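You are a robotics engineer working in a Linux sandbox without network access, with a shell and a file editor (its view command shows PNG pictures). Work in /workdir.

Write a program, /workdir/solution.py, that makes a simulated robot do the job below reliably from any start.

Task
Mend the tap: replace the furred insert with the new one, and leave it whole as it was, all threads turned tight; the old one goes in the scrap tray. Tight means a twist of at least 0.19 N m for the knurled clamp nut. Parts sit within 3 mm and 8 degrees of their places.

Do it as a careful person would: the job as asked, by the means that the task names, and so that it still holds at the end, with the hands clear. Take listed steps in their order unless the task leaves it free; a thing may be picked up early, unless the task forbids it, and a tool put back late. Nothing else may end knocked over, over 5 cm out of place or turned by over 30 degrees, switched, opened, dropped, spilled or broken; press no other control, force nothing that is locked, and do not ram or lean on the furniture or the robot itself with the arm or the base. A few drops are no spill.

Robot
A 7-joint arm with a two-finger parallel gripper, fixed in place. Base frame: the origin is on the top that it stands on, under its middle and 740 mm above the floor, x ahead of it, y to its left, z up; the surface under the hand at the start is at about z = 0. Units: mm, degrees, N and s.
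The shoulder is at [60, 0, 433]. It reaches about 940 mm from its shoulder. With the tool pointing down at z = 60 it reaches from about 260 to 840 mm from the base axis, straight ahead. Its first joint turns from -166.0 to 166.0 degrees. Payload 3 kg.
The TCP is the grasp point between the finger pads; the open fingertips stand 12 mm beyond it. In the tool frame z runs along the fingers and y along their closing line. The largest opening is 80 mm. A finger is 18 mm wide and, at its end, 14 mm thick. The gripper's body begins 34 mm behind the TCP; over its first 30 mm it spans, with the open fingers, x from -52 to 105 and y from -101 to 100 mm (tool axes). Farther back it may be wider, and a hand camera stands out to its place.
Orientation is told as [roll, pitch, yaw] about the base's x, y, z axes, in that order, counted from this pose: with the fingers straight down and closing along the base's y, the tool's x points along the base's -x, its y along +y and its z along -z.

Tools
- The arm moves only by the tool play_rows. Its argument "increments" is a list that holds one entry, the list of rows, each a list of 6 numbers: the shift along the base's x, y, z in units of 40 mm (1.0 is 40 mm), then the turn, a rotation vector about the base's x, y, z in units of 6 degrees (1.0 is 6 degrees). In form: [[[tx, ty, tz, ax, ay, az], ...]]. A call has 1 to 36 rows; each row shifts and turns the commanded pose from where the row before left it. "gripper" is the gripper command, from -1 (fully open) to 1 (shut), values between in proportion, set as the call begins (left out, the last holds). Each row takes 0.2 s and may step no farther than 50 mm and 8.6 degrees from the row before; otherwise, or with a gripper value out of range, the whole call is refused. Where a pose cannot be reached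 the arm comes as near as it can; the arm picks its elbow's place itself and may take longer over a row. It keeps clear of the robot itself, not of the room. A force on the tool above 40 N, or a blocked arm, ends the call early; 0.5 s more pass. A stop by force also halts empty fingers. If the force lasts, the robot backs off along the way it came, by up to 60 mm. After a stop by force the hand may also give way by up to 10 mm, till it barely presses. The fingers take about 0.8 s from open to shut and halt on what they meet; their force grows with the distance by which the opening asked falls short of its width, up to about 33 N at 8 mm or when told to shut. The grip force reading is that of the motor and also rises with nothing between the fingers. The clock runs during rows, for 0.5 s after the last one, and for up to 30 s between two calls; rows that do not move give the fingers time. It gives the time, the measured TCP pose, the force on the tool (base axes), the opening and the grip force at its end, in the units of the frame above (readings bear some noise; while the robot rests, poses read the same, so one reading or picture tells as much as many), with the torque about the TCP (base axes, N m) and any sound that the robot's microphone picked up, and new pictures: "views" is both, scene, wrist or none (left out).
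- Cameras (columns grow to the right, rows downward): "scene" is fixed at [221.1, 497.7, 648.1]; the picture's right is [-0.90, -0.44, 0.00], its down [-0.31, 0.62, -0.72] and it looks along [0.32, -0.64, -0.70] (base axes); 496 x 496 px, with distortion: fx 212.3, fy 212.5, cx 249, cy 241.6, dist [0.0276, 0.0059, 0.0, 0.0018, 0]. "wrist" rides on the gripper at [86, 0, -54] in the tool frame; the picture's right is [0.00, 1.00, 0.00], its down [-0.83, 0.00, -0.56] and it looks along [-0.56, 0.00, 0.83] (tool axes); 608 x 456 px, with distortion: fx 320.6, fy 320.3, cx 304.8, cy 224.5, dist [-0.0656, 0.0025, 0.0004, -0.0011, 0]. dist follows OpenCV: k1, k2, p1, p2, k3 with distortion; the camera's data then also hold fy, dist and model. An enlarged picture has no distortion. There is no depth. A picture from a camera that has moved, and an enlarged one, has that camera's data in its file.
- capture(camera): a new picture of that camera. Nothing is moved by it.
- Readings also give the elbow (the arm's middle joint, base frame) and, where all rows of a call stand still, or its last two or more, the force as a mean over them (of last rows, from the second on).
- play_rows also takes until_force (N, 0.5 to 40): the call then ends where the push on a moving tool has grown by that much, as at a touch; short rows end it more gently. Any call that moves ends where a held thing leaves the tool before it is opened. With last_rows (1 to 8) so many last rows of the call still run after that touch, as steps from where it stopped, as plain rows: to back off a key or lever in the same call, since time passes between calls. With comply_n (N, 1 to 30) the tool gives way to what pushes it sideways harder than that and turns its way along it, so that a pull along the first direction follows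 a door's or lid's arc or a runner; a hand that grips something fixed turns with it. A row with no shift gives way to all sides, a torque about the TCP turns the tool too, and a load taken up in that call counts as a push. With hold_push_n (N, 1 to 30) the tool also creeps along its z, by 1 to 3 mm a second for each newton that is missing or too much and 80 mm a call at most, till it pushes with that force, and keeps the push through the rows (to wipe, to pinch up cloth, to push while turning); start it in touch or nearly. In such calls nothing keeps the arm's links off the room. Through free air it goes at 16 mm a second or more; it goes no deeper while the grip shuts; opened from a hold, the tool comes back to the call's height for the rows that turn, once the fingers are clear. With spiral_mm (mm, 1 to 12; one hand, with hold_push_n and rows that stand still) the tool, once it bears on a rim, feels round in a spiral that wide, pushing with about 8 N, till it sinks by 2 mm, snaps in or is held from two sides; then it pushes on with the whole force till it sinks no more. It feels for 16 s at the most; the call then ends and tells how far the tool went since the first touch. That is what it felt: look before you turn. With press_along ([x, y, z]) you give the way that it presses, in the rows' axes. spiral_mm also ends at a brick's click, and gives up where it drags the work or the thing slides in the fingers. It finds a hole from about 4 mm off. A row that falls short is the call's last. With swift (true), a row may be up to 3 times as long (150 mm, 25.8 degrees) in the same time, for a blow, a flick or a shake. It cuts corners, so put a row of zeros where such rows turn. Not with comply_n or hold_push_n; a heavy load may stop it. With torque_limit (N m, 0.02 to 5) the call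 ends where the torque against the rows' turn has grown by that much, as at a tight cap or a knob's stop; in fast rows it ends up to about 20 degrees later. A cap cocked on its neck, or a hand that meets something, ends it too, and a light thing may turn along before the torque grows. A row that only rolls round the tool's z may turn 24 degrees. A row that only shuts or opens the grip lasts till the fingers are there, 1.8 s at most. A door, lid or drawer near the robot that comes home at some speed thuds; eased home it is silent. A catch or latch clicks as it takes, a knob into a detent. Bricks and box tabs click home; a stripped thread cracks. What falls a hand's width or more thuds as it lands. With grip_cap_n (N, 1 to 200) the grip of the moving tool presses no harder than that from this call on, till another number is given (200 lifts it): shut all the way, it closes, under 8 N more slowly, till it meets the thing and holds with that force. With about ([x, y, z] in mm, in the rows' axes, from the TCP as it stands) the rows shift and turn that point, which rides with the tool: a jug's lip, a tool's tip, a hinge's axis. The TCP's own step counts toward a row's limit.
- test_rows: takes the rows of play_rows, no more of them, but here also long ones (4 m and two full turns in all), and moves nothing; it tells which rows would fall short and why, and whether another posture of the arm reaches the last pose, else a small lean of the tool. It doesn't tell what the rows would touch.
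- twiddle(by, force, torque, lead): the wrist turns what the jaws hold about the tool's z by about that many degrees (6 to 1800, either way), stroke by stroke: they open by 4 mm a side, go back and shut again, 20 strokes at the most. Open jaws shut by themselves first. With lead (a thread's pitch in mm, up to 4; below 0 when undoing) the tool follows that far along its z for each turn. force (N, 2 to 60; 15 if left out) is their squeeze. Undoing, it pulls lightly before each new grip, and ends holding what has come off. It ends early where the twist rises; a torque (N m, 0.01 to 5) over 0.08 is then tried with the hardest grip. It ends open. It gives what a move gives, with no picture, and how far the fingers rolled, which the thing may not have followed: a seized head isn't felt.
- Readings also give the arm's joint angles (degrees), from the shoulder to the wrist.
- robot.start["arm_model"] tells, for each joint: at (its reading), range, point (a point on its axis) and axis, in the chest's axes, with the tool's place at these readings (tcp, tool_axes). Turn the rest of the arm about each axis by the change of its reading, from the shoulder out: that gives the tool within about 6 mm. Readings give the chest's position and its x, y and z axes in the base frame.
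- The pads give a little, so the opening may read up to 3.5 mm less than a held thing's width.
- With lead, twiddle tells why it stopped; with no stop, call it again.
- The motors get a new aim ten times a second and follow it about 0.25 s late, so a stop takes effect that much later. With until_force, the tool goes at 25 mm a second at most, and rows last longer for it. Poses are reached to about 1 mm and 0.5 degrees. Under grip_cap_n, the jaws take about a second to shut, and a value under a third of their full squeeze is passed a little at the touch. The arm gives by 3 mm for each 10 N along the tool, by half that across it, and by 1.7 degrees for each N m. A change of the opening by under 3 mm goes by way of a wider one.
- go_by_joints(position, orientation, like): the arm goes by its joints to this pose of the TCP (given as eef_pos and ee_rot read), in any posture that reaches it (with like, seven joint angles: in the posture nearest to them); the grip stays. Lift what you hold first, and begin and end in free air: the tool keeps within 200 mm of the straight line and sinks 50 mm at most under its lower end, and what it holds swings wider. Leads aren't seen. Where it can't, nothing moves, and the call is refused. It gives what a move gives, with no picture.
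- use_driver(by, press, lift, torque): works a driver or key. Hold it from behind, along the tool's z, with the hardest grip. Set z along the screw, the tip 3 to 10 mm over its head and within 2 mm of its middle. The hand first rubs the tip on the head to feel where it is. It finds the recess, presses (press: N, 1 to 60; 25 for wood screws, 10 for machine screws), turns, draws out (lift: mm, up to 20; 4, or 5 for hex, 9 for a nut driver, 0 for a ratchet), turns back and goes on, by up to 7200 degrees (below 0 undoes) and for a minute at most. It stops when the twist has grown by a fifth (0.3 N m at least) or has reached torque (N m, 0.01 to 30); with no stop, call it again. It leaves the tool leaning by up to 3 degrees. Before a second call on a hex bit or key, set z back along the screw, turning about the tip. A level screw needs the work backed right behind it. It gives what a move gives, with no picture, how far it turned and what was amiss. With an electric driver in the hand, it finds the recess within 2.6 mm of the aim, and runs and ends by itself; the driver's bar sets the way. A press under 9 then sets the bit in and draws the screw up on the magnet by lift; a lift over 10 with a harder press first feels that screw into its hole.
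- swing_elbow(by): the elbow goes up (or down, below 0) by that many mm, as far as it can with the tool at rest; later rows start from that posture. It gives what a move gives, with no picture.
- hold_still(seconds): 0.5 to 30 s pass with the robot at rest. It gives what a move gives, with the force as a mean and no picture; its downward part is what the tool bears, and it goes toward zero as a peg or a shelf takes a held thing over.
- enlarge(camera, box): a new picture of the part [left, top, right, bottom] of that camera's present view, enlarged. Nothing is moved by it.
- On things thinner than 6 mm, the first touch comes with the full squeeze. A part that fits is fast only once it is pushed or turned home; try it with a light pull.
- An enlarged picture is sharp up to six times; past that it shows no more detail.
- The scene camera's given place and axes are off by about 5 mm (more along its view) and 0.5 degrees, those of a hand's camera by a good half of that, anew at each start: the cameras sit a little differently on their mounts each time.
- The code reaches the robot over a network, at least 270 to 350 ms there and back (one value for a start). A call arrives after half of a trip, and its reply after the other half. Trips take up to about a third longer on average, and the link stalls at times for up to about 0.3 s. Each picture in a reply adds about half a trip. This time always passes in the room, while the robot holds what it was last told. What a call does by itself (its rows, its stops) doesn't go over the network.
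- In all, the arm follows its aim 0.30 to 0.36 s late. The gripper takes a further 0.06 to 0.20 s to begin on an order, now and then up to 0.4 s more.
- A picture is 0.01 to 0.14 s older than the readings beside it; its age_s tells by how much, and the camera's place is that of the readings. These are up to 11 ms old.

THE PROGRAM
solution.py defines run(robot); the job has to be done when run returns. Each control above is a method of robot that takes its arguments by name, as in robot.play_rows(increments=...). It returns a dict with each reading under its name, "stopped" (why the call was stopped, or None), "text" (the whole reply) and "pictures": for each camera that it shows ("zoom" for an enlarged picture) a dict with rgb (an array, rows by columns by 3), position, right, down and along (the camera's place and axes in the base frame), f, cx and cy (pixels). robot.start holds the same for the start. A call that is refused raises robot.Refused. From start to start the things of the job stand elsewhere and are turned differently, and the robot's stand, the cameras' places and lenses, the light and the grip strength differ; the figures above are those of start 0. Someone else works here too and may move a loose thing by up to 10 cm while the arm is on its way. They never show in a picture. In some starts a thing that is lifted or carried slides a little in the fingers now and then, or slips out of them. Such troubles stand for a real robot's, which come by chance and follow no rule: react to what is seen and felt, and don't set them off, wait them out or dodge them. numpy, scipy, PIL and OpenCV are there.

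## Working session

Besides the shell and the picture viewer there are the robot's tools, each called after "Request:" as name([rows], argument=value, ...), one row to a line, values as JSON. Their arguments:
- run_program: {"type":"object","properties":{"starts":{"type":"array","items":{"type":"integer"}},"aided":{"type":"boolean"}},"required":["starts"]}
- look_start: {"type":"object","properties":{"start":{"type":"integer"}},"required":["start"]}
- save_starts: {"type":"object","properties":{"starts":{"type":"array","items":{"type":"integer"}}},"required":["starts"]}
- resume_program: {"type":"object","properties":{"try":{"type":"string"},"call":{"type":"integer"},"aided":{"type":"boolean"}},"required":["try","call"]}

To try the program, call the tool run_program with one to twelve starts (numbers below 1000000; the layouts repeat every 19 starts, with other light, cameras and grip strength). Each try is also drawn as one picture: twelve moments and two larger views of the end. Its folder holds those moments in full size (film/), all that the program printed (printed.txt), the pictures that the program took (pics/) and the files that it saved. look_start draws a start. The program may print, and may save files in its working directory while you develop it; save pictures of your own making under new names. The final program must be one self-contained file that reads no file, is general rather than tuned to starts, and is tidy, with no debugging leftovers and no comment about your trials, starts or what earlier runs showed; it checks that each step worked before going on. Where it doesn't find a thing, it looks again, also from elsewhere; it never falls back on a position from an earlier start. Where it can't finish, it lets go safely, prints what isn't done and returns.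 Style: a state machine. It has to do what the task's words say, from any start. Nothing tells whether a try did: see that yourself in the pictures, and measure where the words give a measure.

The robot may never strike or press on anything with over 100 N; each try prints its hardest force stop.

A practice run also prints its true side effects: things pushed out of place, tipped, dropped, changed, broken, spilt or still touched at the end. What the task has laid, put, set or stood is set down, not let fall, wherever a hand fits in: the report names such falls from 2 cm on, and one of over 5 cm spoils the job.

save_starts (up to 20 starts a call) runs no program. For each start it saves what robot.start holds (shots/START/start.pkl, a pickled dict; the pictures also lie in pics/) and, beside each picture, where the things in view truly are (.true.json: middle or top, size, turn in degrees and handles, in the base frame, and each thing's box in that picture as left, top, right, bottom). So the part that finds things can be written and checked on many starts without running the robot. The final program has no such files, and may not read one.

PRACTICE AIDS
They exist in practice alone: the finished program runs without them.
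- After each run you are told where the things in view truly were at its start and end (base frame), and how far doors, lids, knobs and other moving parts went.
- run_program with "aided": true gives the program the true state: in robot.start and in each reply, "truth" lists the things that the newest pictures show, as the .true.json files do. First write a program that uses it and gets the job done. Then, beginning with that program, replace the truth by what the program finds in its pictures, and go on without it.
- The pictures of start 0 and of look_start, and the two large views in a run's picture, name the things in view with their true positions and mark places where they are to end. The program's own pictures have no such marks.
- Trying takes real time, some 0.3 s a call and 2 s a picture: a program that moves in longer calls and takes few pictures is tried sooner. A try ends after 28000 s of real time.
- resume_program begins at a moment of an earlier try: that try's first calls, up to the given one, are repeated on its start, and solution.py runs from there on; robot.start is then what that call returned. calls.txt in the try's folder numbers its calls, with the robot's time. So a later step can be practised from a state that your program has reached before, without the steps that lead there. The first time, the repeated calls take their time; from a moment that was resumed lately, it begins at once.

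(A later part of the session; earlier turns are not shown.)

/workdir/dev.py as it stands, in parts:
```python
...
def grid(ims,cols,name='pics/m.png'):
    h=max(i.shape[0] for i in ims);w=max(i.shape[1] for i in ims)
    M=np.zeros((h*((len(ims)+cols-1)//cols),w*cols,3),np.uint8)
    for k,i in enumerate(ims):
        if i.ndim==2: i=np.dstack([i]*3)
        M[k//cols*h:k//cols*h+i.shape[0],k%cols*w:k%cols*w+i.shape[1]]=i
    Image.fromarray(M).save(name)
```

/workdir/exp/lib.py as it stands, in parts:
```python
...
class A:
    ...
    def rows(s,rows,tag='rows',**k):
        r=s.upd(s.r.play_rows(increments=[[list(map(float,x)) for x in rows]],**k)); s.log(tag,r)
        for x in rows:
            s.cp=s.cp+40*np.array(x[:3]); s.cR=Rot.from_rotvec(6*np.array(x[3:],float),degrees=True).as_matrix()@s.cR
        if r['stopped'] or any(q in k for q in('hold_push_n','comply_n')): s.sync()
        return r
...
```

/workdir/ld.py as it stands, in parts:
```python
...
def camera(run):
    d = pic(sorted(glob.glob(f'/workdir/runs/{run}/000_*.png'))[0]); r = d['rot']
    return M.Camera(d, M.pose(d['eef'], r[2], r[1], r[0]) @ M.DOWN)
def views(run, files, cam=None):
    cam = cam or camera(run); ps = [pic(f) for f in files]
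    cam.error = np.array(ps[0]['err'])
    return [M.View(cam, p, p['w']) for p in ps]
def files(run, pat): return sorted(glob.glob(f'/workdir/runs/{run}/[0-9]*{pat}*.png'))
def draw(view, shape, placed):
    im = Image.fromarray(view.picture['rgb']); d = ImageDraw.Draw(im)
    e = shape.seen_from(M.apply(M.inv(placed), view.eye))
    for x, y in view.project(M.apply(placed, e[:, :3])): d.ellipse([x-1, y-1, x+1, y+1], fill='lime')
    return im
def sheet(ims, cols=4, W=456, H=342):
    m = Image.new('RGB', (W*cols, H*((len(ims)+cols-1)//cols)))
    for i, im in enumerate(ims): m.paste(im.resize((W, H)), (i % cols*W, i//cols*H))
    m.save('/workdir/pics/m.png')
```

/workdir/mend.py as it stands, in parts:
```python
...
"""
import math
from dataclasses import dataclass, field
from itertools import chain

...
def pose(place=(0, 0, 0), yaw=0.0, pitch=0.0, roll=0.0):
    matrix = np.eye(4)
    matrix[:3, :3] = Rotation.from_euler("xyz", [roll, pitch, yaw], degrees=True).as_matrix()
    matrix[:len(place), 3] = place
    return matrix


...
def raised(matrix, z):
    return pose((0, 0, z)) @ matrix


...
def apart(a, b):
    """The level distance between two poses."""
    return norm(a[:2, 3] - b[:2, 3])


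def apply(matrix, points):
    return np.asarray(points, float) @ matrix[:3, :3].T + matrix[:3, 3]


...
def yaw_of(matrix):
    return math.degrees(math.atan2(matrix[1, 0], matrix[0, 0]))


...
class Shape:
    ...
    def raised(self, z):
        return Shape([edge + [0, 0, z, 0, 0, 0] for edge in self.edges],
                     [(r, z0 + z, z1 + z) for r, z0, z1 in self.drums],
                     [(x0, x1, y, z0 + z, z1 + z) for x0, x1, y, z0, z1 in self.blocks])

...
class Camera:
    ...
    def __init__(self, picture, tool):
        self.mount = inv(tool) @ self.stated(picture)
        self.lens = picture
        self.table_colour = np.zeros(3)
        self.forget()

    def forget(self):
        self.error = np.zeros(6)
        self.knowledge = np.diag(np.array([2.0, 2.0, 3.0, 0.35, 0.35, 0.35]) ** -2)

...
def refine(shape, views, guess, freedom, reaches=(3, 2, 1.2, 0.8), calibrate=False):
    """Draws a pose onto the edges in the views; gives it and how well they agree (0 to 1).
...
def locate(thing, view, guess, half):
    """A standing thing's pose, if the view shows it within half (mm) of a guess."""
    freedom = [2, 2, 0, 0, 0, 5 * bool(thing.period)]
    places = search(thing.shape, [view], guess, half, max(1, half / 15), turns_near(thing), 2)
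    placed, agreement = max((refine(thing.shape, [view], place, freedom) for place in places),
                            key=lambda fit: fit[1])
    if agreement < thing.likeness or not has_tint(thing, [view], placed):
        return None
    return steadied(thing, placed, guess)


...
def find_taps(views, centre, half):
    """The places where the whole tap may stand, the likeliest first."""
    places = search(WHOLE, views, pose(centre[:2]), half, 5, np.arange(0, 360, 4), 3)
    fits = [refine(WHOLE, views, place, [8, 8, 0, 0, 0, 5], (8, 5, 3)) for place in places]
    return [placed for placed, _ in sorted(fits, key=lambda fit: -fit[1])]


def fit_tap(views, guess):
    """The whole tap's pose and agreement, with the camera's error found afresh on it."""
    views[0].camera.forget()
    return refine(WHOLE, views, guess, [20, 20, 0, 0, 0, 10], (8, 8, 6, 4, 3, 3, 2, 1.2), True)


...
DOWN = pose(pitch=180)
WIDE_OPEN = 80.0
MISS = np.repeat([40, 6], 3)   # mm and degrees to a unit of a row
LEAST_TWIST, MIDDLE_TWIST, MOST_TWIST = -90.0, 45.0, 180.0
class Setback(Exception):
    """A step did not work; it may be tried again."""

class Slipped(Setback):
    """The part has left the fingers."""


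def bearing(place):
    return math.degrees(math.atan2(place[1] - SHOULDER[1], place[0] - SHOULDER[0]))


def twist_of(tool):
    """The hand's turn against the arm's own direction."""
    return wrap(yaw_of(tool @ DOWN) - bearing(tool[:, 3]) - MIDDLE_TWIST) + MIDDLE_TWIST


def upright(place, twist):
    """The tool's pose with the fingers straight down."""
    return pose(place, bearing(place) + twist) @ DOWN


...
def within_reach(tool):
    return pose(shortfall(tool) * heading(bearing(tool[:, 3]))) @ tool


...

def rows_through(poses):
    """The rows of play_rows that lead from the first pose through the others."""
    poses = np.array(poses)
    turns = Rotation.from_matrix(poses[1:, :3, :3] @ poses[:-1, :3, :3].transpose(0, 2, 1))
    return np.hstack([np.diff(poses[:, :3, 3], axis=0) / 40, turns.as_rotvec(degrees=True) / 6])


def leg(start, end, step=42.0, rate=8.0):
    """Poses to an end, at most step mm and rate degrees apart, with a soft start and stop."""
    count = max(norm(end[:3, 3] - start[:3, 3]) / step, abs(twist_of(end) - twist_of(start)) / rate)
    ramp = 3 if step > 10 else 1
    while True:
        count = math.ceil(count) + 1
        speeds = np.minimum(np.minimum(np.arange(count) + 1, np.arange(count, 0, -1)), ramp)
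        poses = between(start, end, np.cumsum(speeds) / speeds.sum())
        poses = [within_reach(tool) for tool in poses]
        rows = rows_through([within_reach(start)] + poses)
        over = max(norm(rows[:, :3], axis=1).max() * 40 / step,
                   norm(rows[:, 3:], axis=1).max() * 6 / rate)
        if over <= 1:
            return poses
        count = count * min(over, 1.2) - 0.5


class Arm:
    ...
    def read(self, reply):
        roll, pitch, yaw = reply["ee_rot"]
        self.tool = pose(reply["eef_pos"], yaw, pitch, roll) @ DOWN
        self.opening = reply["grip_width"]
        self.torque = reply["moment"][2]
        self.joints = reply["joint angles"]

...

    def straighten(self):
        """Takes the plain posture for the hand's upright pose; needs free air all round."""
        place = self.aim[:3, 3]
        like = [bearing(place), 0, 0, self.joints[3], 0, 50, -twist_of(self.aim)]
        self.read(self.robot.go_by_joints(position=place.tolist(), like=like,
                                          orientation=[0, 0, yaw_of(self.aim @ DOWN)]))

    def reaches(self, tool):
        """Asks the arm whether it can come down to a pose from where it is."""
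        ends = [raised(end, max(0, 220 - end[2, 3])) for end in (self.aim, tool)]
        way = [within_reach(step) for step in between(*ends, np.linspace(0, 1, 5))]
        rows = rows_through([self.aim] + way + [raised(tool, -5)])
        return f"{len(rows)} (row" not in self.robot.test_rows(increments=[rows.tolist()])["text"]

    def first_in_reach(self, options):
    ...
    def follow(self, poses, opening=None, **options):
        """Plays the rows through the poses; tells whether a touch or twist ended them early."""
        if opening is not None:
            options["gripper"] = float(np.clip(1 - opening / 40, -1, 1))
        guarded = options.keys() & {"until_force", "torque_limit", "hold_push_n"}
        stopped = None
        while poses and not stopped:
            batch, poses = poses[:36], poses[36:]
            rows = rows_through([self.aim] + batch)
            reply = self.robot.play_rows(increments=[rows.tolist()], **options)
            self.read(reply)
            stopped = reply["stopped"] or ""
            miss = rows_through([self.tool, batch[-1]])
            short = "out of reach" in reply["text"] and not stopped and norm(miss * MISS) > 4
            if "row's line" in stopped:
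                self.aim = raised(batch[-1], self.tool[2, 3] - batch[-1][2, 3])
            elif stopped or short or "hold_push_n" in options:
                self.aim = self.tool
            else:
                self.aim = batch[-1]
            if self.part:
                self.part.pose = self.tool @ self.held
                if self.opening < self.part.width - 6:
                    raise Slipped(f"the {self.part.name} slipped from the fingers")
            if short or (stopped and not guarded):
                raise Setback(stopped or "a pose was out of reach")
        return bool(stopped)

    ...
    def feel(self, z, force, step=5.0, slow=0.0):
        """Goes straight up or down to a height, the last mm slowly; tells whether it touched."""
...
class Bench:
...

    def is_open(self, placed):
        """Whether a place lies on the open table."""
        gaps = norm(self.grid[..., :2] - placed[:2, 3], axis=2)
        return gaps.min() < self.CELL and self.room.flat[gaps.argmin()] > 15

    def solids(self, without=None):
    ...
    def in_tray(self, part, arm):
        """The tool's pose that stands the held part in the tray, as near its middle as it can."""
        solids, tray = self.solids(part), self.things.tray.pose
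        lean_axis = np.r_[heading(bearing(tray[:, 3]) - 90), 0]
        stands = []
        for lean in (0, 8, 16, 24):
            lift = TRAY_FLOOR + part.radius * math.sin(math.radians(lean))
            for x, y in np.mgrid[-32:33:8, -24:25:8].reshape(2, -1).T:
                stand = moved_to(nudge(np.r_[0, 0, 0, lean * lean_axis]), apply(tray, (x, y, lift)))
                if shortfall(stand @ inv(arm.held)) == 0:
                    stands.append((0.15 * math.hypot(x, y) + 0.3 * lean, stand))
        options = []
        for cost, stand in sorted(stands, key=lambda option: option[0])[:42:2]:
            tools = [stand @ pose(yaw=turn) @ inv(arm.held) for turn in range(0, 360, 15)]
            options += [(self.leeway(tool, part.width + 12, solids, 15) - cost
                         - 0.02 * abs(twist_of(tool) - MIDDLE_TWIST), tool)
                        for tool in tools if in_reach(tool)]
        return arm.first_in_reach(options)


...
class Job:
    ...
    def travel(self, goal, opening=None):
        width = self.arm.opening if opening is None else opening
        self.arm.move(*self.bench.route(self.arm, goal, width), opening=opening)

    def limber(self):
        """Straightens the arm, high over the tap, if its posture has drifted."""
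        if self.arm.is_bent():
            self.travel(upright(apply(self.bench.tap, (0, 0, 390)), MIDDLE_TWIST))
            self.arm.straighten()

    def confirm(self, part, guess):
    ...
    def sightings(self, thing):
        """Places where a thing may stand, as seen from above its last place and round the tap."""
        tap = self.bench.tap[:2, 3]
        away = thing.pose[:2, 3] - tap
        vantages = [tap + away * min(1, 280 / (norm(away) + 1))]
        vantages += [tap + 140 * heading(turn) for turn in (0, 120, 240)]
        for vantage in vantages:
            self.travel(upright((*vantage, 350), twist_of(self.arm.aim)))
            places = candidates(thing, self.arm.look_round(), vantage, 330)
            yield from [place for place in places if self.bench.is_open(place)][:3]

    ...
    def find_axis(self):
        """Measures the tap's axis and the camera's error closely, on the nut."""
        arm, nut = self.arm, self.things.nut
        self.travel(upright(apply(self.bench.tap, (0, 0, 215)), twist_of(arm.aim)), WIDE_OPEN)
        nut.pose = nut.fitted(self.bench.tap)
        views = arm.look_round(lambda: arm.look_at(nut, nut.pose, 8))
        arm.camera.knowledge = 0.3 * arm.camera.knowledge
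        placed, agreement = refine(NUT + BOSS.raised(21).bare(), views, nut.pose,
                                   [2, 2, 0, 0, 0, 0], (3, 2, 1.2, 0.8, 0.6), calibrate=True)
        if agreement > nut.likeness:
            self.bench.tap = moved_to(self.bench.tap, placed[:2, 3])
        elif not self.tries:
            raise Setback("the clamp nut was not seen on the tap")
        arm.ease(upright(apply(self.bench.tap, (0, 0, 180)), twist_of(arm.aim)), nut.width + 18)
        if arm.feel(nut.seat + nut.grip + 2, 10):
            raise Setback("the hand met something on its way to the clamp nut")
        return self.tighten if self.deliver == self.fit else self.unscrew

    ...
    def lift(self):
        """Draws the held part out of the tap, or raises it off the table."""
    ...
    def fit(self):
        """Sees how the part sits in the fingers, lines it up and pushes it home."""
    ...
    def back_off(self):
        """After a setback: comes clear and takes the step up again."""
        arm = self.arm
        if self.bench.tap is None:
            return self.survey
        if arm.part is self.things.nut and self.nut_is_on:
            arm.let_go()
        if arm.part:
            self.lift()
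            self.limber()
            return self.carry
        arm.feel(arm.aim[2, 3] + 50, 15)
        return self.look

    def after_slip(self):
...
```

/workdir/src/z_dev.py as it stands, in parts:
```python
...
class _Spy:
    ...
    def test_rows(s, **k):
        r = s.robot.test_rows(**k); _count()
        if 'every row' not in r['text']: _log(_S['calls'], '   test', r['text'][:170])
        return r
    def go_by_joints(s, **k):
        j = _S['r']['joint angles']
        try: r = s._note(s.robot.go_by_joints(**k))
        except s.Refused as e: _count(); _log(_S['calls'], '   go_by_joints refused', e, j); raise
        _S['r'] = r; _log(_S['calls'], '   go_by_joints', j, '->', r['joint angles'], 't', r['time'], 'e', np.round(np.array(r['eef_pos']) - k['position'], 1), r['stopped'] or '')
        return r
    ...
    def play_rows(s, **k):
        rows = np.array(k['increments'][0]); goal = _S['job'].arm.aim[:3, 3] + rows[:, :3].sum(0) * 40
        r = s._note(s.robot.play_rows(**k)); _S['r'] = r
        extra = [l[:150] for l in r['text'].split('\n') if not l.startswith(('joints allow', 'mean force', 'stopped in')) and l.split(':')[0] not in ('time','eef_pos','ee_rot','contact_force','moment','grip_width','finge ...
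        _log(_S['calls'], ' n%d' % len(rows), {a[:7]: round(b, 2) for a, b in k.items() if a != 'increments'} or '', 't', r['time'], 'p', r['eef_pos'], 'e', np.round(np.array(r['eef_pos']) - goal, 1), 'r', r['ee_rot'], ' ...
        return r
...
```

View /workdir/pics/m.png

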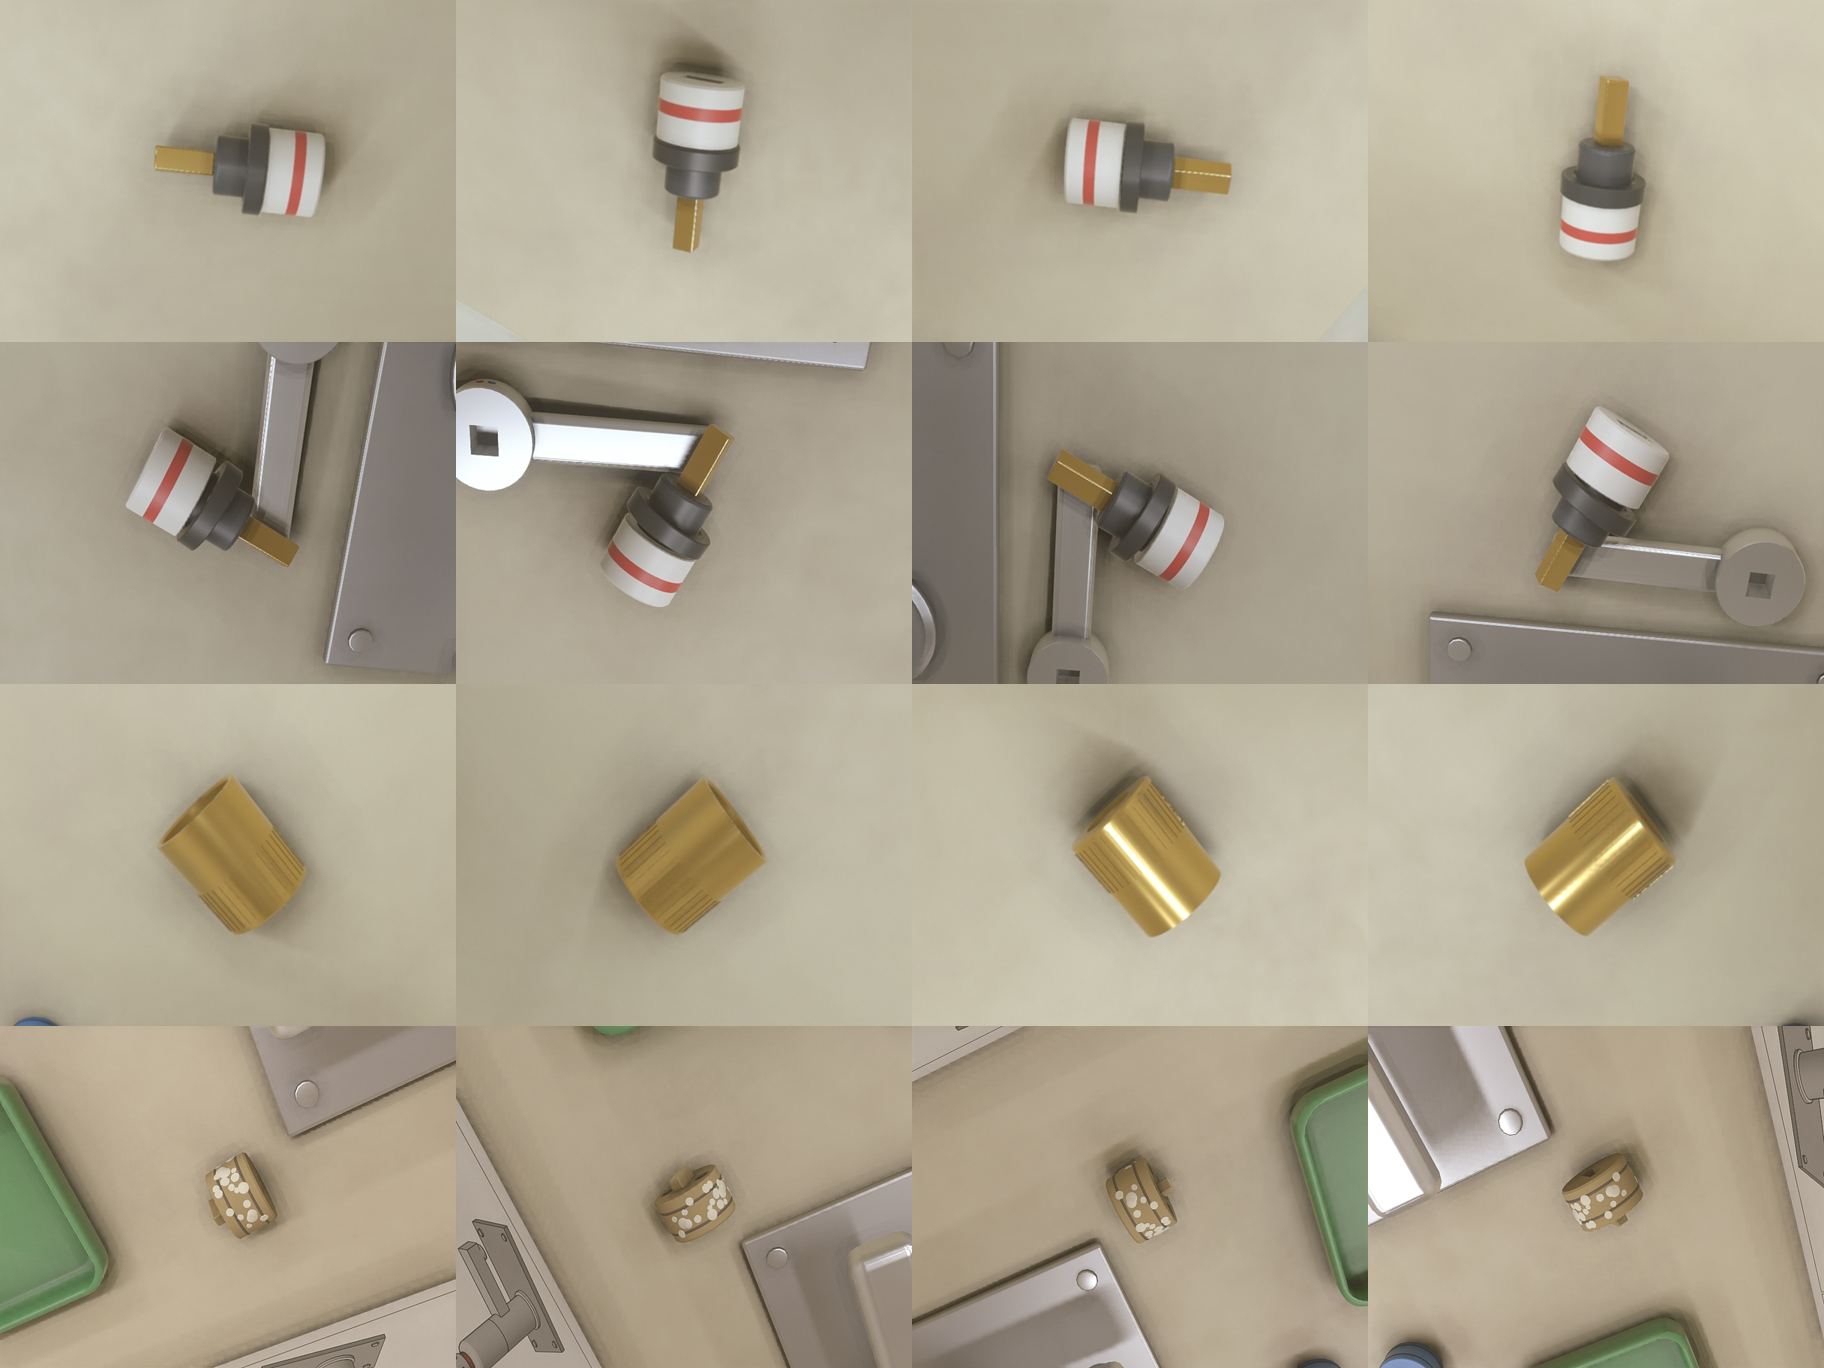

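```bash
cd /workdir; python3 - <<'E'
import re
def sub(f,a,b,n=1):
    s=open(f).read(); assert s.count(a)>=1,(f,a); open(f,'w').write(s.replace(a,b,n))
V,A,B,J,G='src/c_vision.py','src/d_arm.py','src/e_bench.py','src/f_job.py','src/a_geometry.py'
sub(G,"import math\n","import math\nfrom contextlib import suppress\n")
sub(V,'''    placed, agreement = max((refine(thing.shape, [view], place, freedom) for place in places),
                            key=lambda fit: fit[1])
''','''    fits = [refine(thing.shape, [view], place, freedom) for place in places + [guess]]
    placed, agreement = max(fits, key=lambda fit: fit[1] - 0.01 * apart(fit[0], guess))
''')
sub(V,'''        self.forget()

    def forget(self):
        self.error = np.zeros(6)
''','''        self.doubt(np.zeros(6))

    def doubt(self, error):
        """Takes an error as a first guess, of which nothing is known for sure."""
        self.error = error
''')
sub(V,"views[0].camera.forget()","views[0].camera.doubt(np.zeros(6))")
sub(J,"arm.camera.knowledge = 0.3 * arm.camera.knowledge","arm.camera.doubt(arm.camera.error)")
sub(B,"for lean in (0, 8, 16, 24):","for lean in (0, 8, 16, 24) if norm(tray[:2, 3]) > 600 else (0,):")
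sub(A,'''class Slipped(Setback):''','''class OutOfReach(Setback):
    """The arm fell short of a pose."""


class Slipped(Setback):''')
sub(A,'''            if short or (stopped and not guarded):
                raise Setback(stopped or "a pose was out of reach")
''','''            if short:
                raise OutOfReach("a pose was out of reach")
            if stopped and not guarded:
                raise Setback(stopped)
''')
sub(A,'''    def straighten(self):
        """Takes the plain posture for the hand's upright pose; needs free air all round."""
        place = self.aim[:3, 3]
        like = [bearing(place), 0, 0, self.joints[3], 0, 50, -twist_of(self.aim)]
        self.read(self.robot.go_by_joints(position=place.tolist(), like=like,
                                          orientation=[0, 0, yaw_of(self.aim @ DOWN)]))
''','''    def straighten(self, tool):
        """Goes to an upright pose in the plain posture; needs free air all round."""
        place = tool[:3, 3]
        like = [bearing(place), 0, 0, self.joints[3], 0, 50, -twist_of(tool)]
        self.read(self.robot.go_by_joints(position=place.tolist(), like=like,
                                          orientation=[0, 0, yaw_of(tool @ DOWN)]))
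        self.aim = tool
''')
sub(A,'''MISS = np.repeat([40, 6], 3)   # mm and degrees to a unit of a row''','''ROW_UNITS = np.repeat([40, 6], 3)   # mm and degrees''')
sub(A,"norm(miss * MISS) > 4","norm(miss) > 4")
sub(A,"miss = rows_through([self.tool, batch[-1]])","miss = steps_through([self.tool, batch[-1]])")
sub(A,'''def rows_through(poses):
    """The rows of play_rows that lead from the first pose through the others."""
    poses = np.array(poses)
    turns = Rotation.from_matrix(poses[1:, :3, :3] @ poses[:-1, :3, :3].transpose(0, 2, 1))
    return np.hstack([np.diff(poses[:, :3, 3], axis=0) / 40, turns.as_rotvec(degrees=True) / 6])
''','''def steps_through(poses):
    """The shifts and turns that lead from the first pose through the others."""
    poses = np.array(poses)
    turns = Rotation.from_matrix(poses[1:, :3, :3] @ poses[:-1, :3, :3].transpose(0, 2, 1))
    return np.hstack([np.diff(poses[:, :3, 3], axis=0), turns.as_rotvec(degrees=True)])


def rows_through(poses):
    return [(steps_through(poses) / ROW_UNITS).tolist()]
''')
sub(A,'''        rows = rows_through([within_reach(start)] + poses)
        over = max(norm(rows[:, :3], axis=1).max() * 40 / step,
                   norm(rows[:, 3:], axis=1).max() * 6 / rate)
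''','''        steps = steps_through([within_reach(start)] + poses)
        over = max(norm(steps[:, :3], axis=1).max() / step, norm(steps[:, 3:], axis=1).max() / rate)
''')
sub(A,'''        rows = rows_through([self.aim] + way + [raised(tool, -5)])
        return f"{len(rows)} (row" not in self.robot.test_rows(increments=[rows.tolist()])["text"]
''','''        reply = self.robot.test_rows(increments=rows_through([self.aim, *way, raised(tool, -5)]))
        return f"{len(way) + 1} (row" not in reply["text"]
''')
sub(A,'''            rows = rows_through([self.aim] + batch)
            reply = self.robot.play_rows(increments=[rows.tolist()], **options)
''','''            reply = self.robot.play_rows(increments=rows_through([self.aim] + batch), **options)
''')
sub(J,'''            self.travel(upright(apply(self.bench.tap, (0, 0, 390)), MIDDLE_TWIST))
            self.arm.straighten()
''','''            high = upright(apply(self.bench.tap, (0, 0, 390)), MIDDLE_TWIST)
            with suppress(OutOfReach):
                self.travel(high)
            if self.arm.tool[2, 3] > 150:
                self.arm.straighten(high)
''')
sub(J,'''        if arm.part:
            self.lift()
            self.limber()
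            return self.carry
        arm.feel(arm.aim[2, 3] + 50, 15)
        return self.look
''','''        with suppress(OutOfReach):
            if arm.part:
                self.lift()
            else:
                arm.feel(arm.aim[2, 3] + 50, 15)
        self.limber()
        return self.carry if arm.part else self.look
''')
sub(J,"yield from [place for place in places if self.bench.is_open(place)][:3]","yield from [place for place in places if self.bench.is_open(thing, place)][:3]")
sub(B,'''    def is_open(self, placed):
        """Whether a place lies on the open table."""
        gaps = norm(self.grid[..., :2] - placed[:2, 3], axis=2)
        return gaps.min() < self.CELL and self.room.flat[gaps.argmin()] > 15
''','''    def is_open(self, thing, placed):
        """Whether a place on the table has room for a thing."""
        gaps = norm(self.grid[..., :2] - placed[:2, 3], axis=2)
        solids = self.solids(thing)
        solids = solids[solids[:, 2] > 30]
        return (gaps.min() < self.CELL and self.room.flat[gaps.argmin()] > 15
                and norm(solids[:, :2] - placed[:2, 3], axis=1).min() > min(thing.radius, 30))
''')
E
./build.sh dev && grep -n "rows_through\|steps_through" mend.py
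```

```text
590:def steps_through(poses):
597:def rows_through(poses):
598:    return [(steps_through(poses) / ROW_UNITS).tolist()]
610:        steps = steps_through([within_reach(start)] + poses)
651:        reply = self.robot.test_rows(increments=rows_through([self.aim, *way, raised(tool, -5)]))
669:            reply = self.robot.play_rows(increments=rows_through([self.aim] + batch), **options)
672:            miss = steps_through([self.tool, batch[-1]])
```

Request:
run_program(starts=[69,70,71,72,73,74,75,76,77,78,79,87])

```text
start 69: the program ran to its end; ended at 609 s after 284 calls; force stops 0; side effects: none; picture: runs/033_start69/film.png
truly, at the start (base frame, mm): new insert middle [353.0, -294.0, 14.0], turned 79.0 degrees; tap shroud middle [419.0, -458.0, 121.0], turned 135.0 degrees; heat stop ring middle [419.0, -458.0, 160.0], turned 135.0 degrees; tap lever middle [393.0, -432.0, 176.0], turned 135.0 degrees; scrap tray top [178.0, -260.0, 4.0], turned 135.0 degrees; leaflet middle [-40.0, -384.0, 133.0], turned 149.0 degrees; scrap tray middle [178.0, -260.0, 13.0], turned 135.0 degrees
truly, at the end (base frame, mm): tap shroud middle [419.0, -459.0, 121.0], turned 136.0 degrees; heat stop ring middle [419.0, -459.0, 161.0], turned 135.0 degrees; tap lever middle [393.0, -433.0, 175.0], turned 136.0 degrees; furred insert middle [178.0, -262.0, 18.0], turned 30.0 degrees; scrap tray top [178.0, -260.0, 4.0], turned 135.0 degrees
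end 608.4 calls 284 left 0

start 70: the program ran to its end; ended at 617 s after 293 calls; force stops 0; side effects: none; picture: runs/033_start70/film.png
truly, at the start (base frame, mm): new insert middle [103.0, 402.0, 14.0], turned 95.0 degrees; tap shroud middle [178.0, 620.0, 121.0], turned -90.0 degrees; heat stop ring middle [178.0, 620.0, 160.0], turned -90.0 degrees; tap lever middle [178.0, 583.0, 176.0], turned -90.0 degrees; scrap tray top [208.0, 310.0, 4.0], turned -90.0 degrees
truly, at the end (base frame, mm): tap shroud middle [178.0, 621.0, 121.0], turned -90.0 degrees; heat stop ring middle [177.0, 621.0, 161.0], turned -91.0 degrees; tap lever middle [178.0, 584.0, 175.0], turned -90.0 degrees; furred insert middle [208.0, 308.0, 18.0], turned -63.0 degrees; scrap tray top [208.0, 310.0, 4.0], turned -90.0 degrees; leaflet middle [433.0, 353.0, 133.0], turned -92.0 degrees
end 616.7 calls 293 left 0

start 71: the program ran to its end; ended at 601 s after 279 calls; force stops 0; side effects: none; picture: runs/033_start71/film.png
truly, at the start (base frame, mm): new insert middle [587.0, 35.0, 14.0], turned 165.0 degrees; tap shroud middle [480.0, 178.0, 121.0], turned 0.0 degrees; heat stop ring middle [480.0, 178.0, 160.0], turned 0.0 degrees; tap lever middle [517.0, 178.0, 176.0], turned 0.0 degrees; scrap tray top [790.0, 208.0, 4.0], turned 0.0 degrees
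truly, at the end (base frame, mm): tap shroud middle [480.0, 178.0, 121.0], turned 0.0 degrees; heat stop ring middle [480.0, 178.0, 161.0], turned 0.0 degrees; tap lever middle [517.0, 178.0, 175.0], turned 0.0 degrees; furred insert middle [790.0, 207.0, 18.0], turned -15.0 degrees; scrap tray top [790.0, 208.0, 4.0], turned 0.0 degrees
end 601.0 calls 279 left 0

start 72: the program ran to its end; ended at 639 s after 303 calls; force stops 0; side effects: none; picture: runs/033_start72/film.png
truly, at the start (base frame, mm): new insert middle [404.0, 21.0, 14.0], turned 51.0 degrees; tap shroud middle [570.0, -78.0, 121.0], turned 180.0 degrees; heat stop ring middle [570.0, -78.0, 160.0], turned -180.0 degrees; tap lever middle [533.0, -78.0, 176.0], turned 180.0 degrees; scrap tray top [260.0, -108.0, 4.0], turned 180.0 degrees
truly, at the end (base frame, mm): tap shroud middle [570.0, -77.0, 121.0], turned -180.0 degrees; tap lever middle [533.0, -77.0, 175.0], turned 180.0 degrees; furred insert middle [260.0, -115.0, 18.0], turned 88.0 degrees; scrap tray top [260.0, -108.0, 4.0], turned -180.0 degrees
Setback: the heat stop ring slipped from the fingers
end 638.4 calls 303 left 0

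start 73: the program ran to its end; ended at 663 s after 313 calls; force stops 0; side effects: none; picture: runs/033_start73/film.png
truly, at the start (base frame, mm): new insert middle [87.0, -455.0, 14.0], turned 22.0 degrees; tap shroud middle [72.0, -620.0, 121.0], turned 90.0 degrees; heat stop ring middle [72.0, -620.0, 160.0], turned 90.0 degrees; tap lever middle [72.0, -583.0, 176.0], turned 90.0 degrees; scrap tray top [42.0, -310.0, 4.0], turned 90.0 degrees; leaflet middle [-185.0, -433.0, 133.0], turned 95.0 degrees
truly, at the end (base frame, mm): tap shroud middle [72.0, -620.0, 121.0], turned 89.0 degrees; tap lever middle [71.0, -584.0, 175.0], turned 91.0 degrees; furred insert middle [41.0, -309.0, 18.0], turned 105.0 degrees; scrap tray top [42.0, -310.0, 4.0], turned 90.0 degrees; leaflet middle [-185.0, -433.0, 133.0], turned 95.0 degrees
end 663.1 calls 313 left 0

start 74: the program ran to its end; ended at 699 s after 327 calls; force stops 0; side effects: none; picture: runs/033_start74/film.png
truly, at the start (base frame, mm): new insert middle [526.0, -332.0, 14.0], turned -122.0 degrees; tap shroud middle [454.0, -423.0, 121.0], turned 135.0 degrees; tap lever middle [428.0, -397.0, 176.0], turned 135.0 degrees; scrap tray top [380.0, -192.0, 4.0], turned 148.0 degrees
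truly, at the end (base frame, mm): tap shroud middle [455.0, -423.0, 121.0], turned 136.0 degrees; heat stop ring middle [455.0, -422.0, 161.0], turned 135.0 degrees; tap lever middle [429.0, -396.0, 175.0], turned 135.0 degrees; furred insert middle [380.0, -193.0, 18.0], turned 165.0 degrees; scrap tray top [381.0, -192.0, 4.0], turned 148.0 degrees; scrap tray middle [381.0, -192.0, 13.0], turned 148.0 degrees
Setback: the fingers did not close on the new insert
end 699.3 calls 327 left 0

start 75: the program ran to its end; ended at 584 s after 278 calls; force stops 0; side effects: none; picture: runs/033_start75/film.png
truly, at the start (base frame, mm): new insert middle [311.0, 120.0, 14.0], turned 28.0 degrees; tap shroud middle [570.0, -78.0, 121.0], turned 180.0 degrees; heat stop ring middle [570.0, -78.0, 160.0], turned -180.0 degrees; tap lever middle [533.0, -78.0, 176.0], turned 180.0 degrees; scrap tray top [260.0, -108.0, 4.0], turned 180.0 degrees; leaflet middle [199.0, -334.0, 133.0], turned -169.0 degrees
truly, at the end (base frame, mm): tap shroud middle [570.0, -78.0, 121.0], turned 180.0 degrees; tap lever middle [533.0, -79.0, 175.0], turned -179.0 degrees; furred insert middle [260.0, -116.0, 18.0], turned 75.0 degrees; scrap tray top [260.0, -108.0, 4.0], turned -180.0 degrees
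end 583.7 calls 278 left 0

start 76: the program ran to its end; ended at 777 s after 361 calls; force stops 0; side effects: none; picture: runs/033_start76/film.png
truly, at the start (base frame, mm): new insert middle [592.0, 452.0, 14.0], turned -59.0 degrees; tap shroud middle [426.0, 253.0, 121.0], turned 45.0 degrees; heat stop ring middle [425.0, 253.0, 160.0], turned 45.0 degrees; tap lever middle [452.0, 279.0, 176.0], turned 45.0 degrees; scrap tray top [695.0, 272.0, 4.0], turned -80.0 degrees; leaflet middle [484.0, 585.0, 133.0], turned 37.0 degrees
truly, at the end (base frame, mm): tap shroud middle [426.0, 253.0, 121.0], turned 45.0 degrees; heat stop ring middle [425.0, 253.0, 161.0], turned 45.0 degrees; tap lever middle [452.0, 279.0, 175.0], turned 45.0 degrees; furred insert middle [695.0, 272.0, 18.0], turned 15.0 degrees; scrap tray top [695.0, 272.0, 4.0], turned -80.0 degrees; leaflet middle [484.0, 585.0, 133.0], turned 37.0 degrees; scrap tray middle [695.0, 272.0, 13.0], turned -80.0 degrees
Setback: the lever did not come to rest where it should
Setback: the lever did not come to rest where it should
Setback: the lever slipped from the fingers
Setback: the clamp nut slipped from the fingers
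end 776.4 calls 361 left 0

start 77: the program ran to its end; ended at 599 s after 272 calls; force stops 0; side effects: none; picture: runs/033_start77/film.png
truly, at the start (base frame, mm): new insert middle [435.0, -280.0, 14.0], turned 18.0 degrees; tap shroud middle [383.0, -493.0, 121.0], turned 135.0 degrees; tap lever middle [357.0, -467.0, 176.0], turned 135.0 degrees; scrap tray top [309.0, -179.0, 4.0], turned -122.0 degrees; leaflet middle [48.0, -539.0, 133.0], turned 126.0 degrees
truly, at the end (base frame, mm): tap shroud middle [384.0, -494.0, 121.0], turned 136.0 degrees; tap lever middle [358.0, -468.0, 175.0], turned 135.0 degrees; furred insert middle [308.0, -178.0, 18.0], turned 150.0 degrees; scrap tray top [309.0, -179.0, 4.0], turned -122.0 degrees; leaflet middle [48.0, -539.0, 133.0], turned 126.0 degrees
end 598.5 calls 272 left 0

start 78: the program ran to its end; ended at 646 s after 308 calls; force stops 0; side effects: none; picture: runs/033_start78/film.png
truly, at the start (base frame, mm): new insert middle [335.0, 77.0, 14.0], turned -111.0 degrees; tap shroud middle [570.0, -78.0, 121.0], turned 180.0 degrees; heat stop ring middle [570.0, -78.0, 160.0], turned -180.0 degrees; tap lever middle [533.0, -78.0, 176.0], turned 180.0 degrees; scrap tray top [260.0, -108.0, 4.0], turned 180.0 degrees
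truly, at the end (base frame, mm): tap shroud middle [571.0, -78.0, 121.0], turned 176.0 degrees; heat stop ring middle [571.0, -78.0, 160.0], turned -163.0 degrees; tap lever middle [534.0, -77.0, 175.0], turned 179.0 degrees; furred insert middle [260.0, -116.0, 18.0], turned 54.0 degrees; scrap tray top [260.0, -108.0, 4.0], turned -180.0 degrees; leaflet middle [327.0, -308.0, 133.0], turned 177.0 degrees
end 645.3 calls 308 left 0

start 79: the program ran to its end; ended at 705 s after 322 calls; force stops 0; side effects: none; picture: runs/033_start79/film.png
truly, at the start (base frame, mm): new insert middle [653.0, 414.0, 14.0], turned 62.0 degrees; tap shroud middle [355.0, 324.0, 121.0], turned 45.0 degrees; tap lever middle [381.0, 350.0, 176.0], turned 45.0 degrees; scrap tray top [553.0, 564.0, 4.0], turned 45.0 degrees
truly, at the end (base frame, mm): tap shroud middle [354.0, 325.0, 121.0], turned 46.0 degrees; heat stop ring middle [355.0, 324.0, 161.0], turned 45.0 degrees; tap lever middle [382.0, 350.0, 175.0], turned 45.0 degrees; furred insert middle [553.0, 564.0, 18.0], turned 60.0 degrees; scrap tray top [553.0, 564.0, 4.0], turned 45.0 degrees
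Setback: the shroud slipped from the fingers
end 705.0 calls 322 left 0

start 87: the program ran to its end; ended at 675 s after 271 calls; force stops 0; side effects: none; picture: runs/033_start87/film.png
truly, at the start (base frame, mm): new insert middle [312.0, 557.0, 14.0], turned 147.0 degrees; tap shroud middle [143.0, 465.0, 121.0], turned 45.0 degrees; heat stop ring middle [143.0, 465.0, 160.0], turned 45.0 degrees; tap lever middle [169.0, 491.0, 176.0], turned 45.0 degrees; scrap tray top [341.0, 706.0, 4.0], turned 45.0 degrees; leaflet middle [105.0, 719.0, 133.0], turned 45.0 degrees
truly, at the end (base frame, mm): new insert middle [312.0, 557.0, 14.0], turned 147.0 degrees; tap shroud middle [143.0, 465.0, 121.0], turned 45.0 degrees; heat stop ring middle [143.0, 465.0, 160.0], turned 45.0 degrees; tap lever middle [169.0, 491.0, 176.0], turned 45.0 degrees; scrap tray top [341.0, 706.0, 4.0], turned 45.0 degrees; leaflet middle [105.0, 719.0, 133.0], turned 45.0 degrees
Setback: the tap was not found
Setback: the tap was not found
Setback: the tap was not found
Setback: the tap was not found
Setback: the tap was not found
Setback: the tap was not found
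Setback: the tap was not found
Setback: the tap was not found
Not done: take off the lever; take off the heat stop ring; take off the shroud; take off the clamp nut; take off the cartridge; scrap the furred insert; fit the new insert; fit the cartridge; fit the clamp nut; fit the shroud; fit the heat stop ring; fit the lever
end 675.0 calls 271 left 12
```

```bash
cd /workdir; cp solution.py /tmp/sol_033.py; head -40 runs/033_start87/log.txt | cut -c1-210; python3 - <<'E'
from ld import *
fs=files('033_start87','survey')[:12]
sheet([Image.open(f) for f in fs],4,456,342)
E
```

```text
== survey lever tries 0
1  n5  t 1.9 p [-41.4, 551.1, 451.0] e [ 0.2 -0.6  1. ] r [0.0, 0.0, 0.0] F [-0.2, 0.5, 0.0] Mz -0.03 w 80.0 f 0.0 j 118 1 -18 114 0 65 100  
2  n3  t 3.4 p [-41.6, 551.0, 450.7] e [ 0.  -0.7  0.7] r [0.0, 0.0, 10.4] F [0.4, -0.2, 0.3] Mz -0.01 w 80.0 f 0.1 j 117 1 -17 114 0 65 90  
3    pic 000_survey_lever
4  n7  t 6.7 p [-41.7, 552.0, 450.6] e [-0.1  0.3  0.6] r [0.1, 0.2, 100.6] F [0.0, -0.3, 0.0] Mz 0.01 w 80.0 f 0.0 j 112 2 -12 114 0 65 -0  
5    pic 001_survey_lever
6  n7  t 9.6 p [-41.3, 552.0, 449.4] e [ 0.3  0.3 -0.6] r [-0.1, 0.0, -169.5] F [-0.2, 1.3, -0.2] Mz 0.04 w 80.0 f 0.1 j 107 2 -6 114 0 64 -90  
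7    pic 002_survey_lever
8  n7  t 12.6 p [-41.3, 552.0, 449.9] e [ 0.3  0.3 -0.1] r [-0.1, 0.1, -79.4] F [-0.4, -0.6, 0.4] Mz 0.0 w 80.0 f 0.1 j 102 1 -2 114 0 64 -180  
9    pic 003_survey_lever
10  n8  t 18.9 p [139.9, 453.7, 430.3] e [ 0.2 -0.4  0.3] r [0.0, 0.4, -99.8] F [-0.5, -0.1, -0.1] Mz 0.0 w 80.0 f 0.2 j 94 -15 -13 135 -4 59 -177  
11  n2  t 20.3 p [139.9, 453.6, 430.3] e [ 0.2 -0.5  0.3] r [0.1, 0.3, -99.8] F [-0.2, 0.4, -0.2] Mz 0.02 w 80.0 f 0.0 j 94 -15 -13 135 -4 60 -177  
12    pic 004_survey_lever
13  n7  t 23.2 p [140.0, 454.3, 430.6] e [0.3 0.2 0.6] r [0.0, 0.0, 169.8] F [0.1, 0.3, 0.0] Mz -0.01 w 80.0 f 0.0 j 84 -15 -4 135 -1 60 -89  
14    pic 005_survey_lever
15  n7  t 26.1 p [139.6, 454.0, 429.2] e [-0.1 -0.1 -0.8] r [-0.1, -0.1, 80.0] F [0.1, 0.9, -0.4] Mz -0.03 w 80.0 f 0.0 j 75 -15 4 135 1 60 -1  
16    pic 006_survey_lever
17  n7  t 29.1 p [139.5, 454.0, 430.3] e [-0.2 -0.1  0.3] r [-0.1, -0.1, -10.2] F [0.3, -0.8, -0.6] Mz -0.02 w 80.0 f 0.0 j 63 -15 16 135 5 60 86  
18    pic 007_survey_lever
19  n4 {'until_f': 8} t 36.4 p [205.3, 531.2, 430.6] e [-0.6 -1.5  0.6] r [-0.3, 0.1, -15.1] F [0.9, 0.2, 0.3] Mz 0.0 w 80.0 f 0.2 j 59 1 15 118 -0 62 90  
20  n2  t 38.0 p [205.1, 531.2, 430.5] e [-0.8 -1.5  0.5] r [-0.2, 0.1, -15.1] F [-0.2, 0.6, 0.9] Mz -0.02 w 80.0 f 0.0 j 59 1 15 118 -0 62 90  
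21    pic 008_survey_lever
22  n7  t 40.9 p [205.8, 532.6, 430.3] e [-0.1 -0.1  0.3] r [0.2, -0.1, 74.8] F [0.7, -0.5, 0.1] Mz 0.01 w 80.0 f 0.1 j 57 1 18 118 0 61 -0  
23    pic 009_survey_lever
24  n7  t 43.9 p [205.8, 532.1, 429.8] e [-0.1 -0.6 -0.2] r [0.0, 0.0, 164.8] F [0.6, 0.2, -0.2] Mz -0.02 w 80.0 f 0.1 j 55 1 20 118 -0 62 -90  
25    pic 010_survey_lever
26  n7  t 46.8 p [205.5, 533.1, 430.9] e [-0.4  0.4  0.9] r [0.0, 0.0, -105.0] F [0.7, -0.7, -0.6] Mz 0.01 w 80.0 f 0.0 j 53 1 22 118 -0 62 -180  
27    pic 011_survey_lever
!! Setback the tap was not found
   tap None tray None new None cam [-0.61  1.7   6.94  0.46  0.06  0.22]  cpu 8.4
== back_off lever tries 1
== survey lever tries 1
28  n12 {'until_f': 8} t 63.1 p [-63.8, 680.8, 450.8] e [0.4 1.1 0.8] r [-0.1, -0.1, -79.8] F [0.1, 0.1, 0.2] Mz -0.01 w 80.0 f 0.1 j 75 30 34 79 -16 76 -171  
29  n2  t 64.5 p [-63.8, 680.8, 450.8] e [0.4 1.1 0.8] r [-0.1, -0.1, -79.8] F [0.2, -0.2, 0.1] Mz 0.0 w 80.0 f 0.0 j 75 30 34 79 -16 76 -171  
30    pic 012_survey_lever
31  n7  t 67.4 p [-65.4, 680.2, 450.9] e [-1.2  0.5  0.9] r [-0.1, 0.2, -169.9] F [0.1, 0.2, -0.2] Mz -0.01 w 80.0 f 0.0 j 85 27 20 80 -9 75 -84  
32    pic 013_survey_lever
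33  n7  t 70.4 p [-64.9, 680.0, 450.6] e [-0.7  0.3  0.6] r [0.1, 0.0, 100.2] F [-0.4, 0.1, -0.1] Mz -0.01 w 80.0 f 0.0 j 95 26 7 80 -3 74 2  
34    pic 014_survey_lever
35  n7  t 73.3 p [-64.4, 680.0, 449.8] e [-0.2  0.3 -0.2] r [0.1, -0.1, 10.3] F [-0.5, -1.1, 0.3] Mz -0.03 w 80.0 f 0.0 j 102 26 -3 80 1 74 89  
```

View /workdir/pics/m.png

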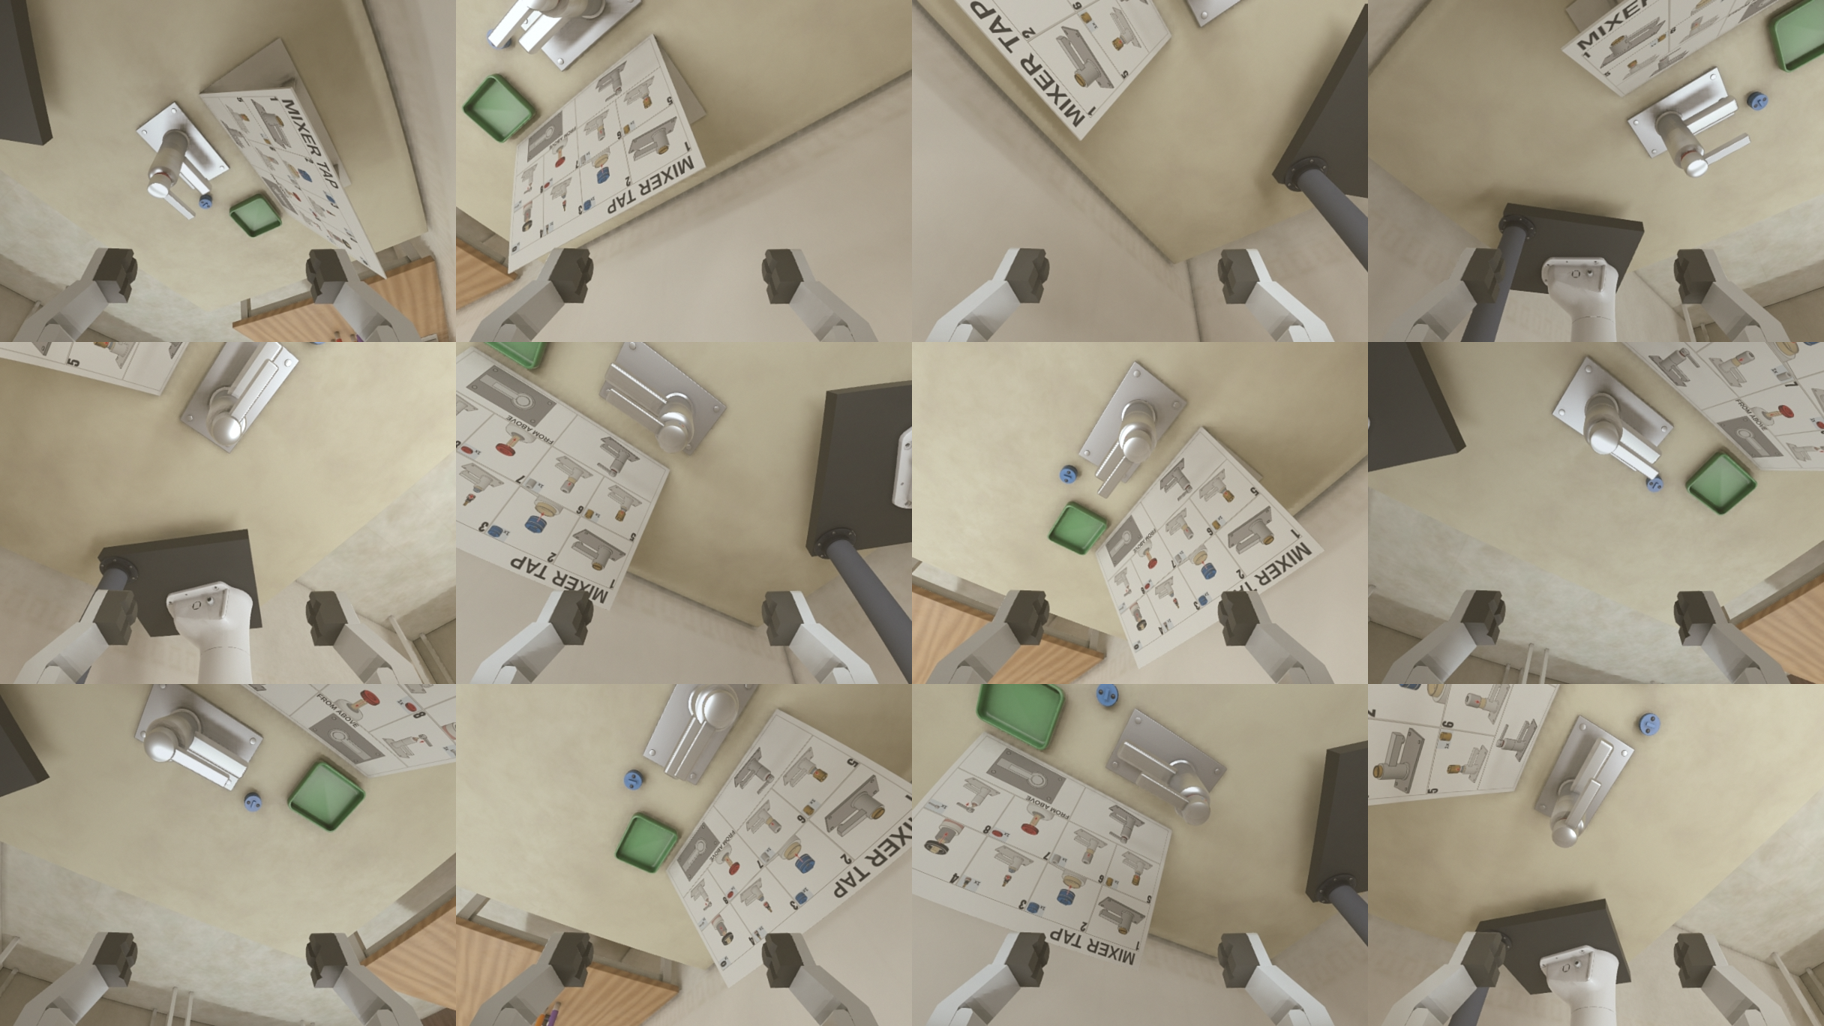

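```bash
cd /workdir; cat > /tmp/t30.py <<'E'
from ld import *
import sys
for run in sys.argv[1:]:
    fs=files(run,'survey')
    vs=views(run,fs[:12]); cam=vs[0].camera; cam.doubt(np.zeros(6))
    home=vs[0].tool[:2,3]
    gs=M.find_taps(vs[:4],home,560)
    print(run,[ (g[:2,3].round(),round(M.yaw_of(g))) for g in gs])
    g=M.find_taps(vs[4:8],gs[0][:2,3],60)[0]
    tap,a=M.fit_tap(vs[:8],g)
    print('   ',tap[:2,3],round(M.yaw_of(tap),1),'agreement %.2f'%a,cam.error)
    if len(sys.argv)==2: sheet([draw(v,M.WHOLE,tap) for v in vs[:8]],4,456,342)
E
PYTHONPATH=. python3 /tmp/t30.py 033_start{69,70,71,72,73,74,75,76,77,78,79}; PYTHONPATH=. python3 /tmp/t30.py 033_start87
```

```text
Traceback (most recent call last):
  File "/tmp/t30.py", line 1, in <module>
    from ld import *
  File "/workdir/ld.py", line 1, in <module>
    import json, glob, pickle, numpy as np, cv2
ModuleNotFoundError: No module named 'cv2'
Traceback (most recent call last):
  File "/tmp/t30.py", line 1, in <module>
    from ld import *
  File "/workdir/ld.py", line 1, in <module>
    import json, glob, pickle, numpy as np, cv2
ModuleNotFoundError: No module named 'cv2'
```

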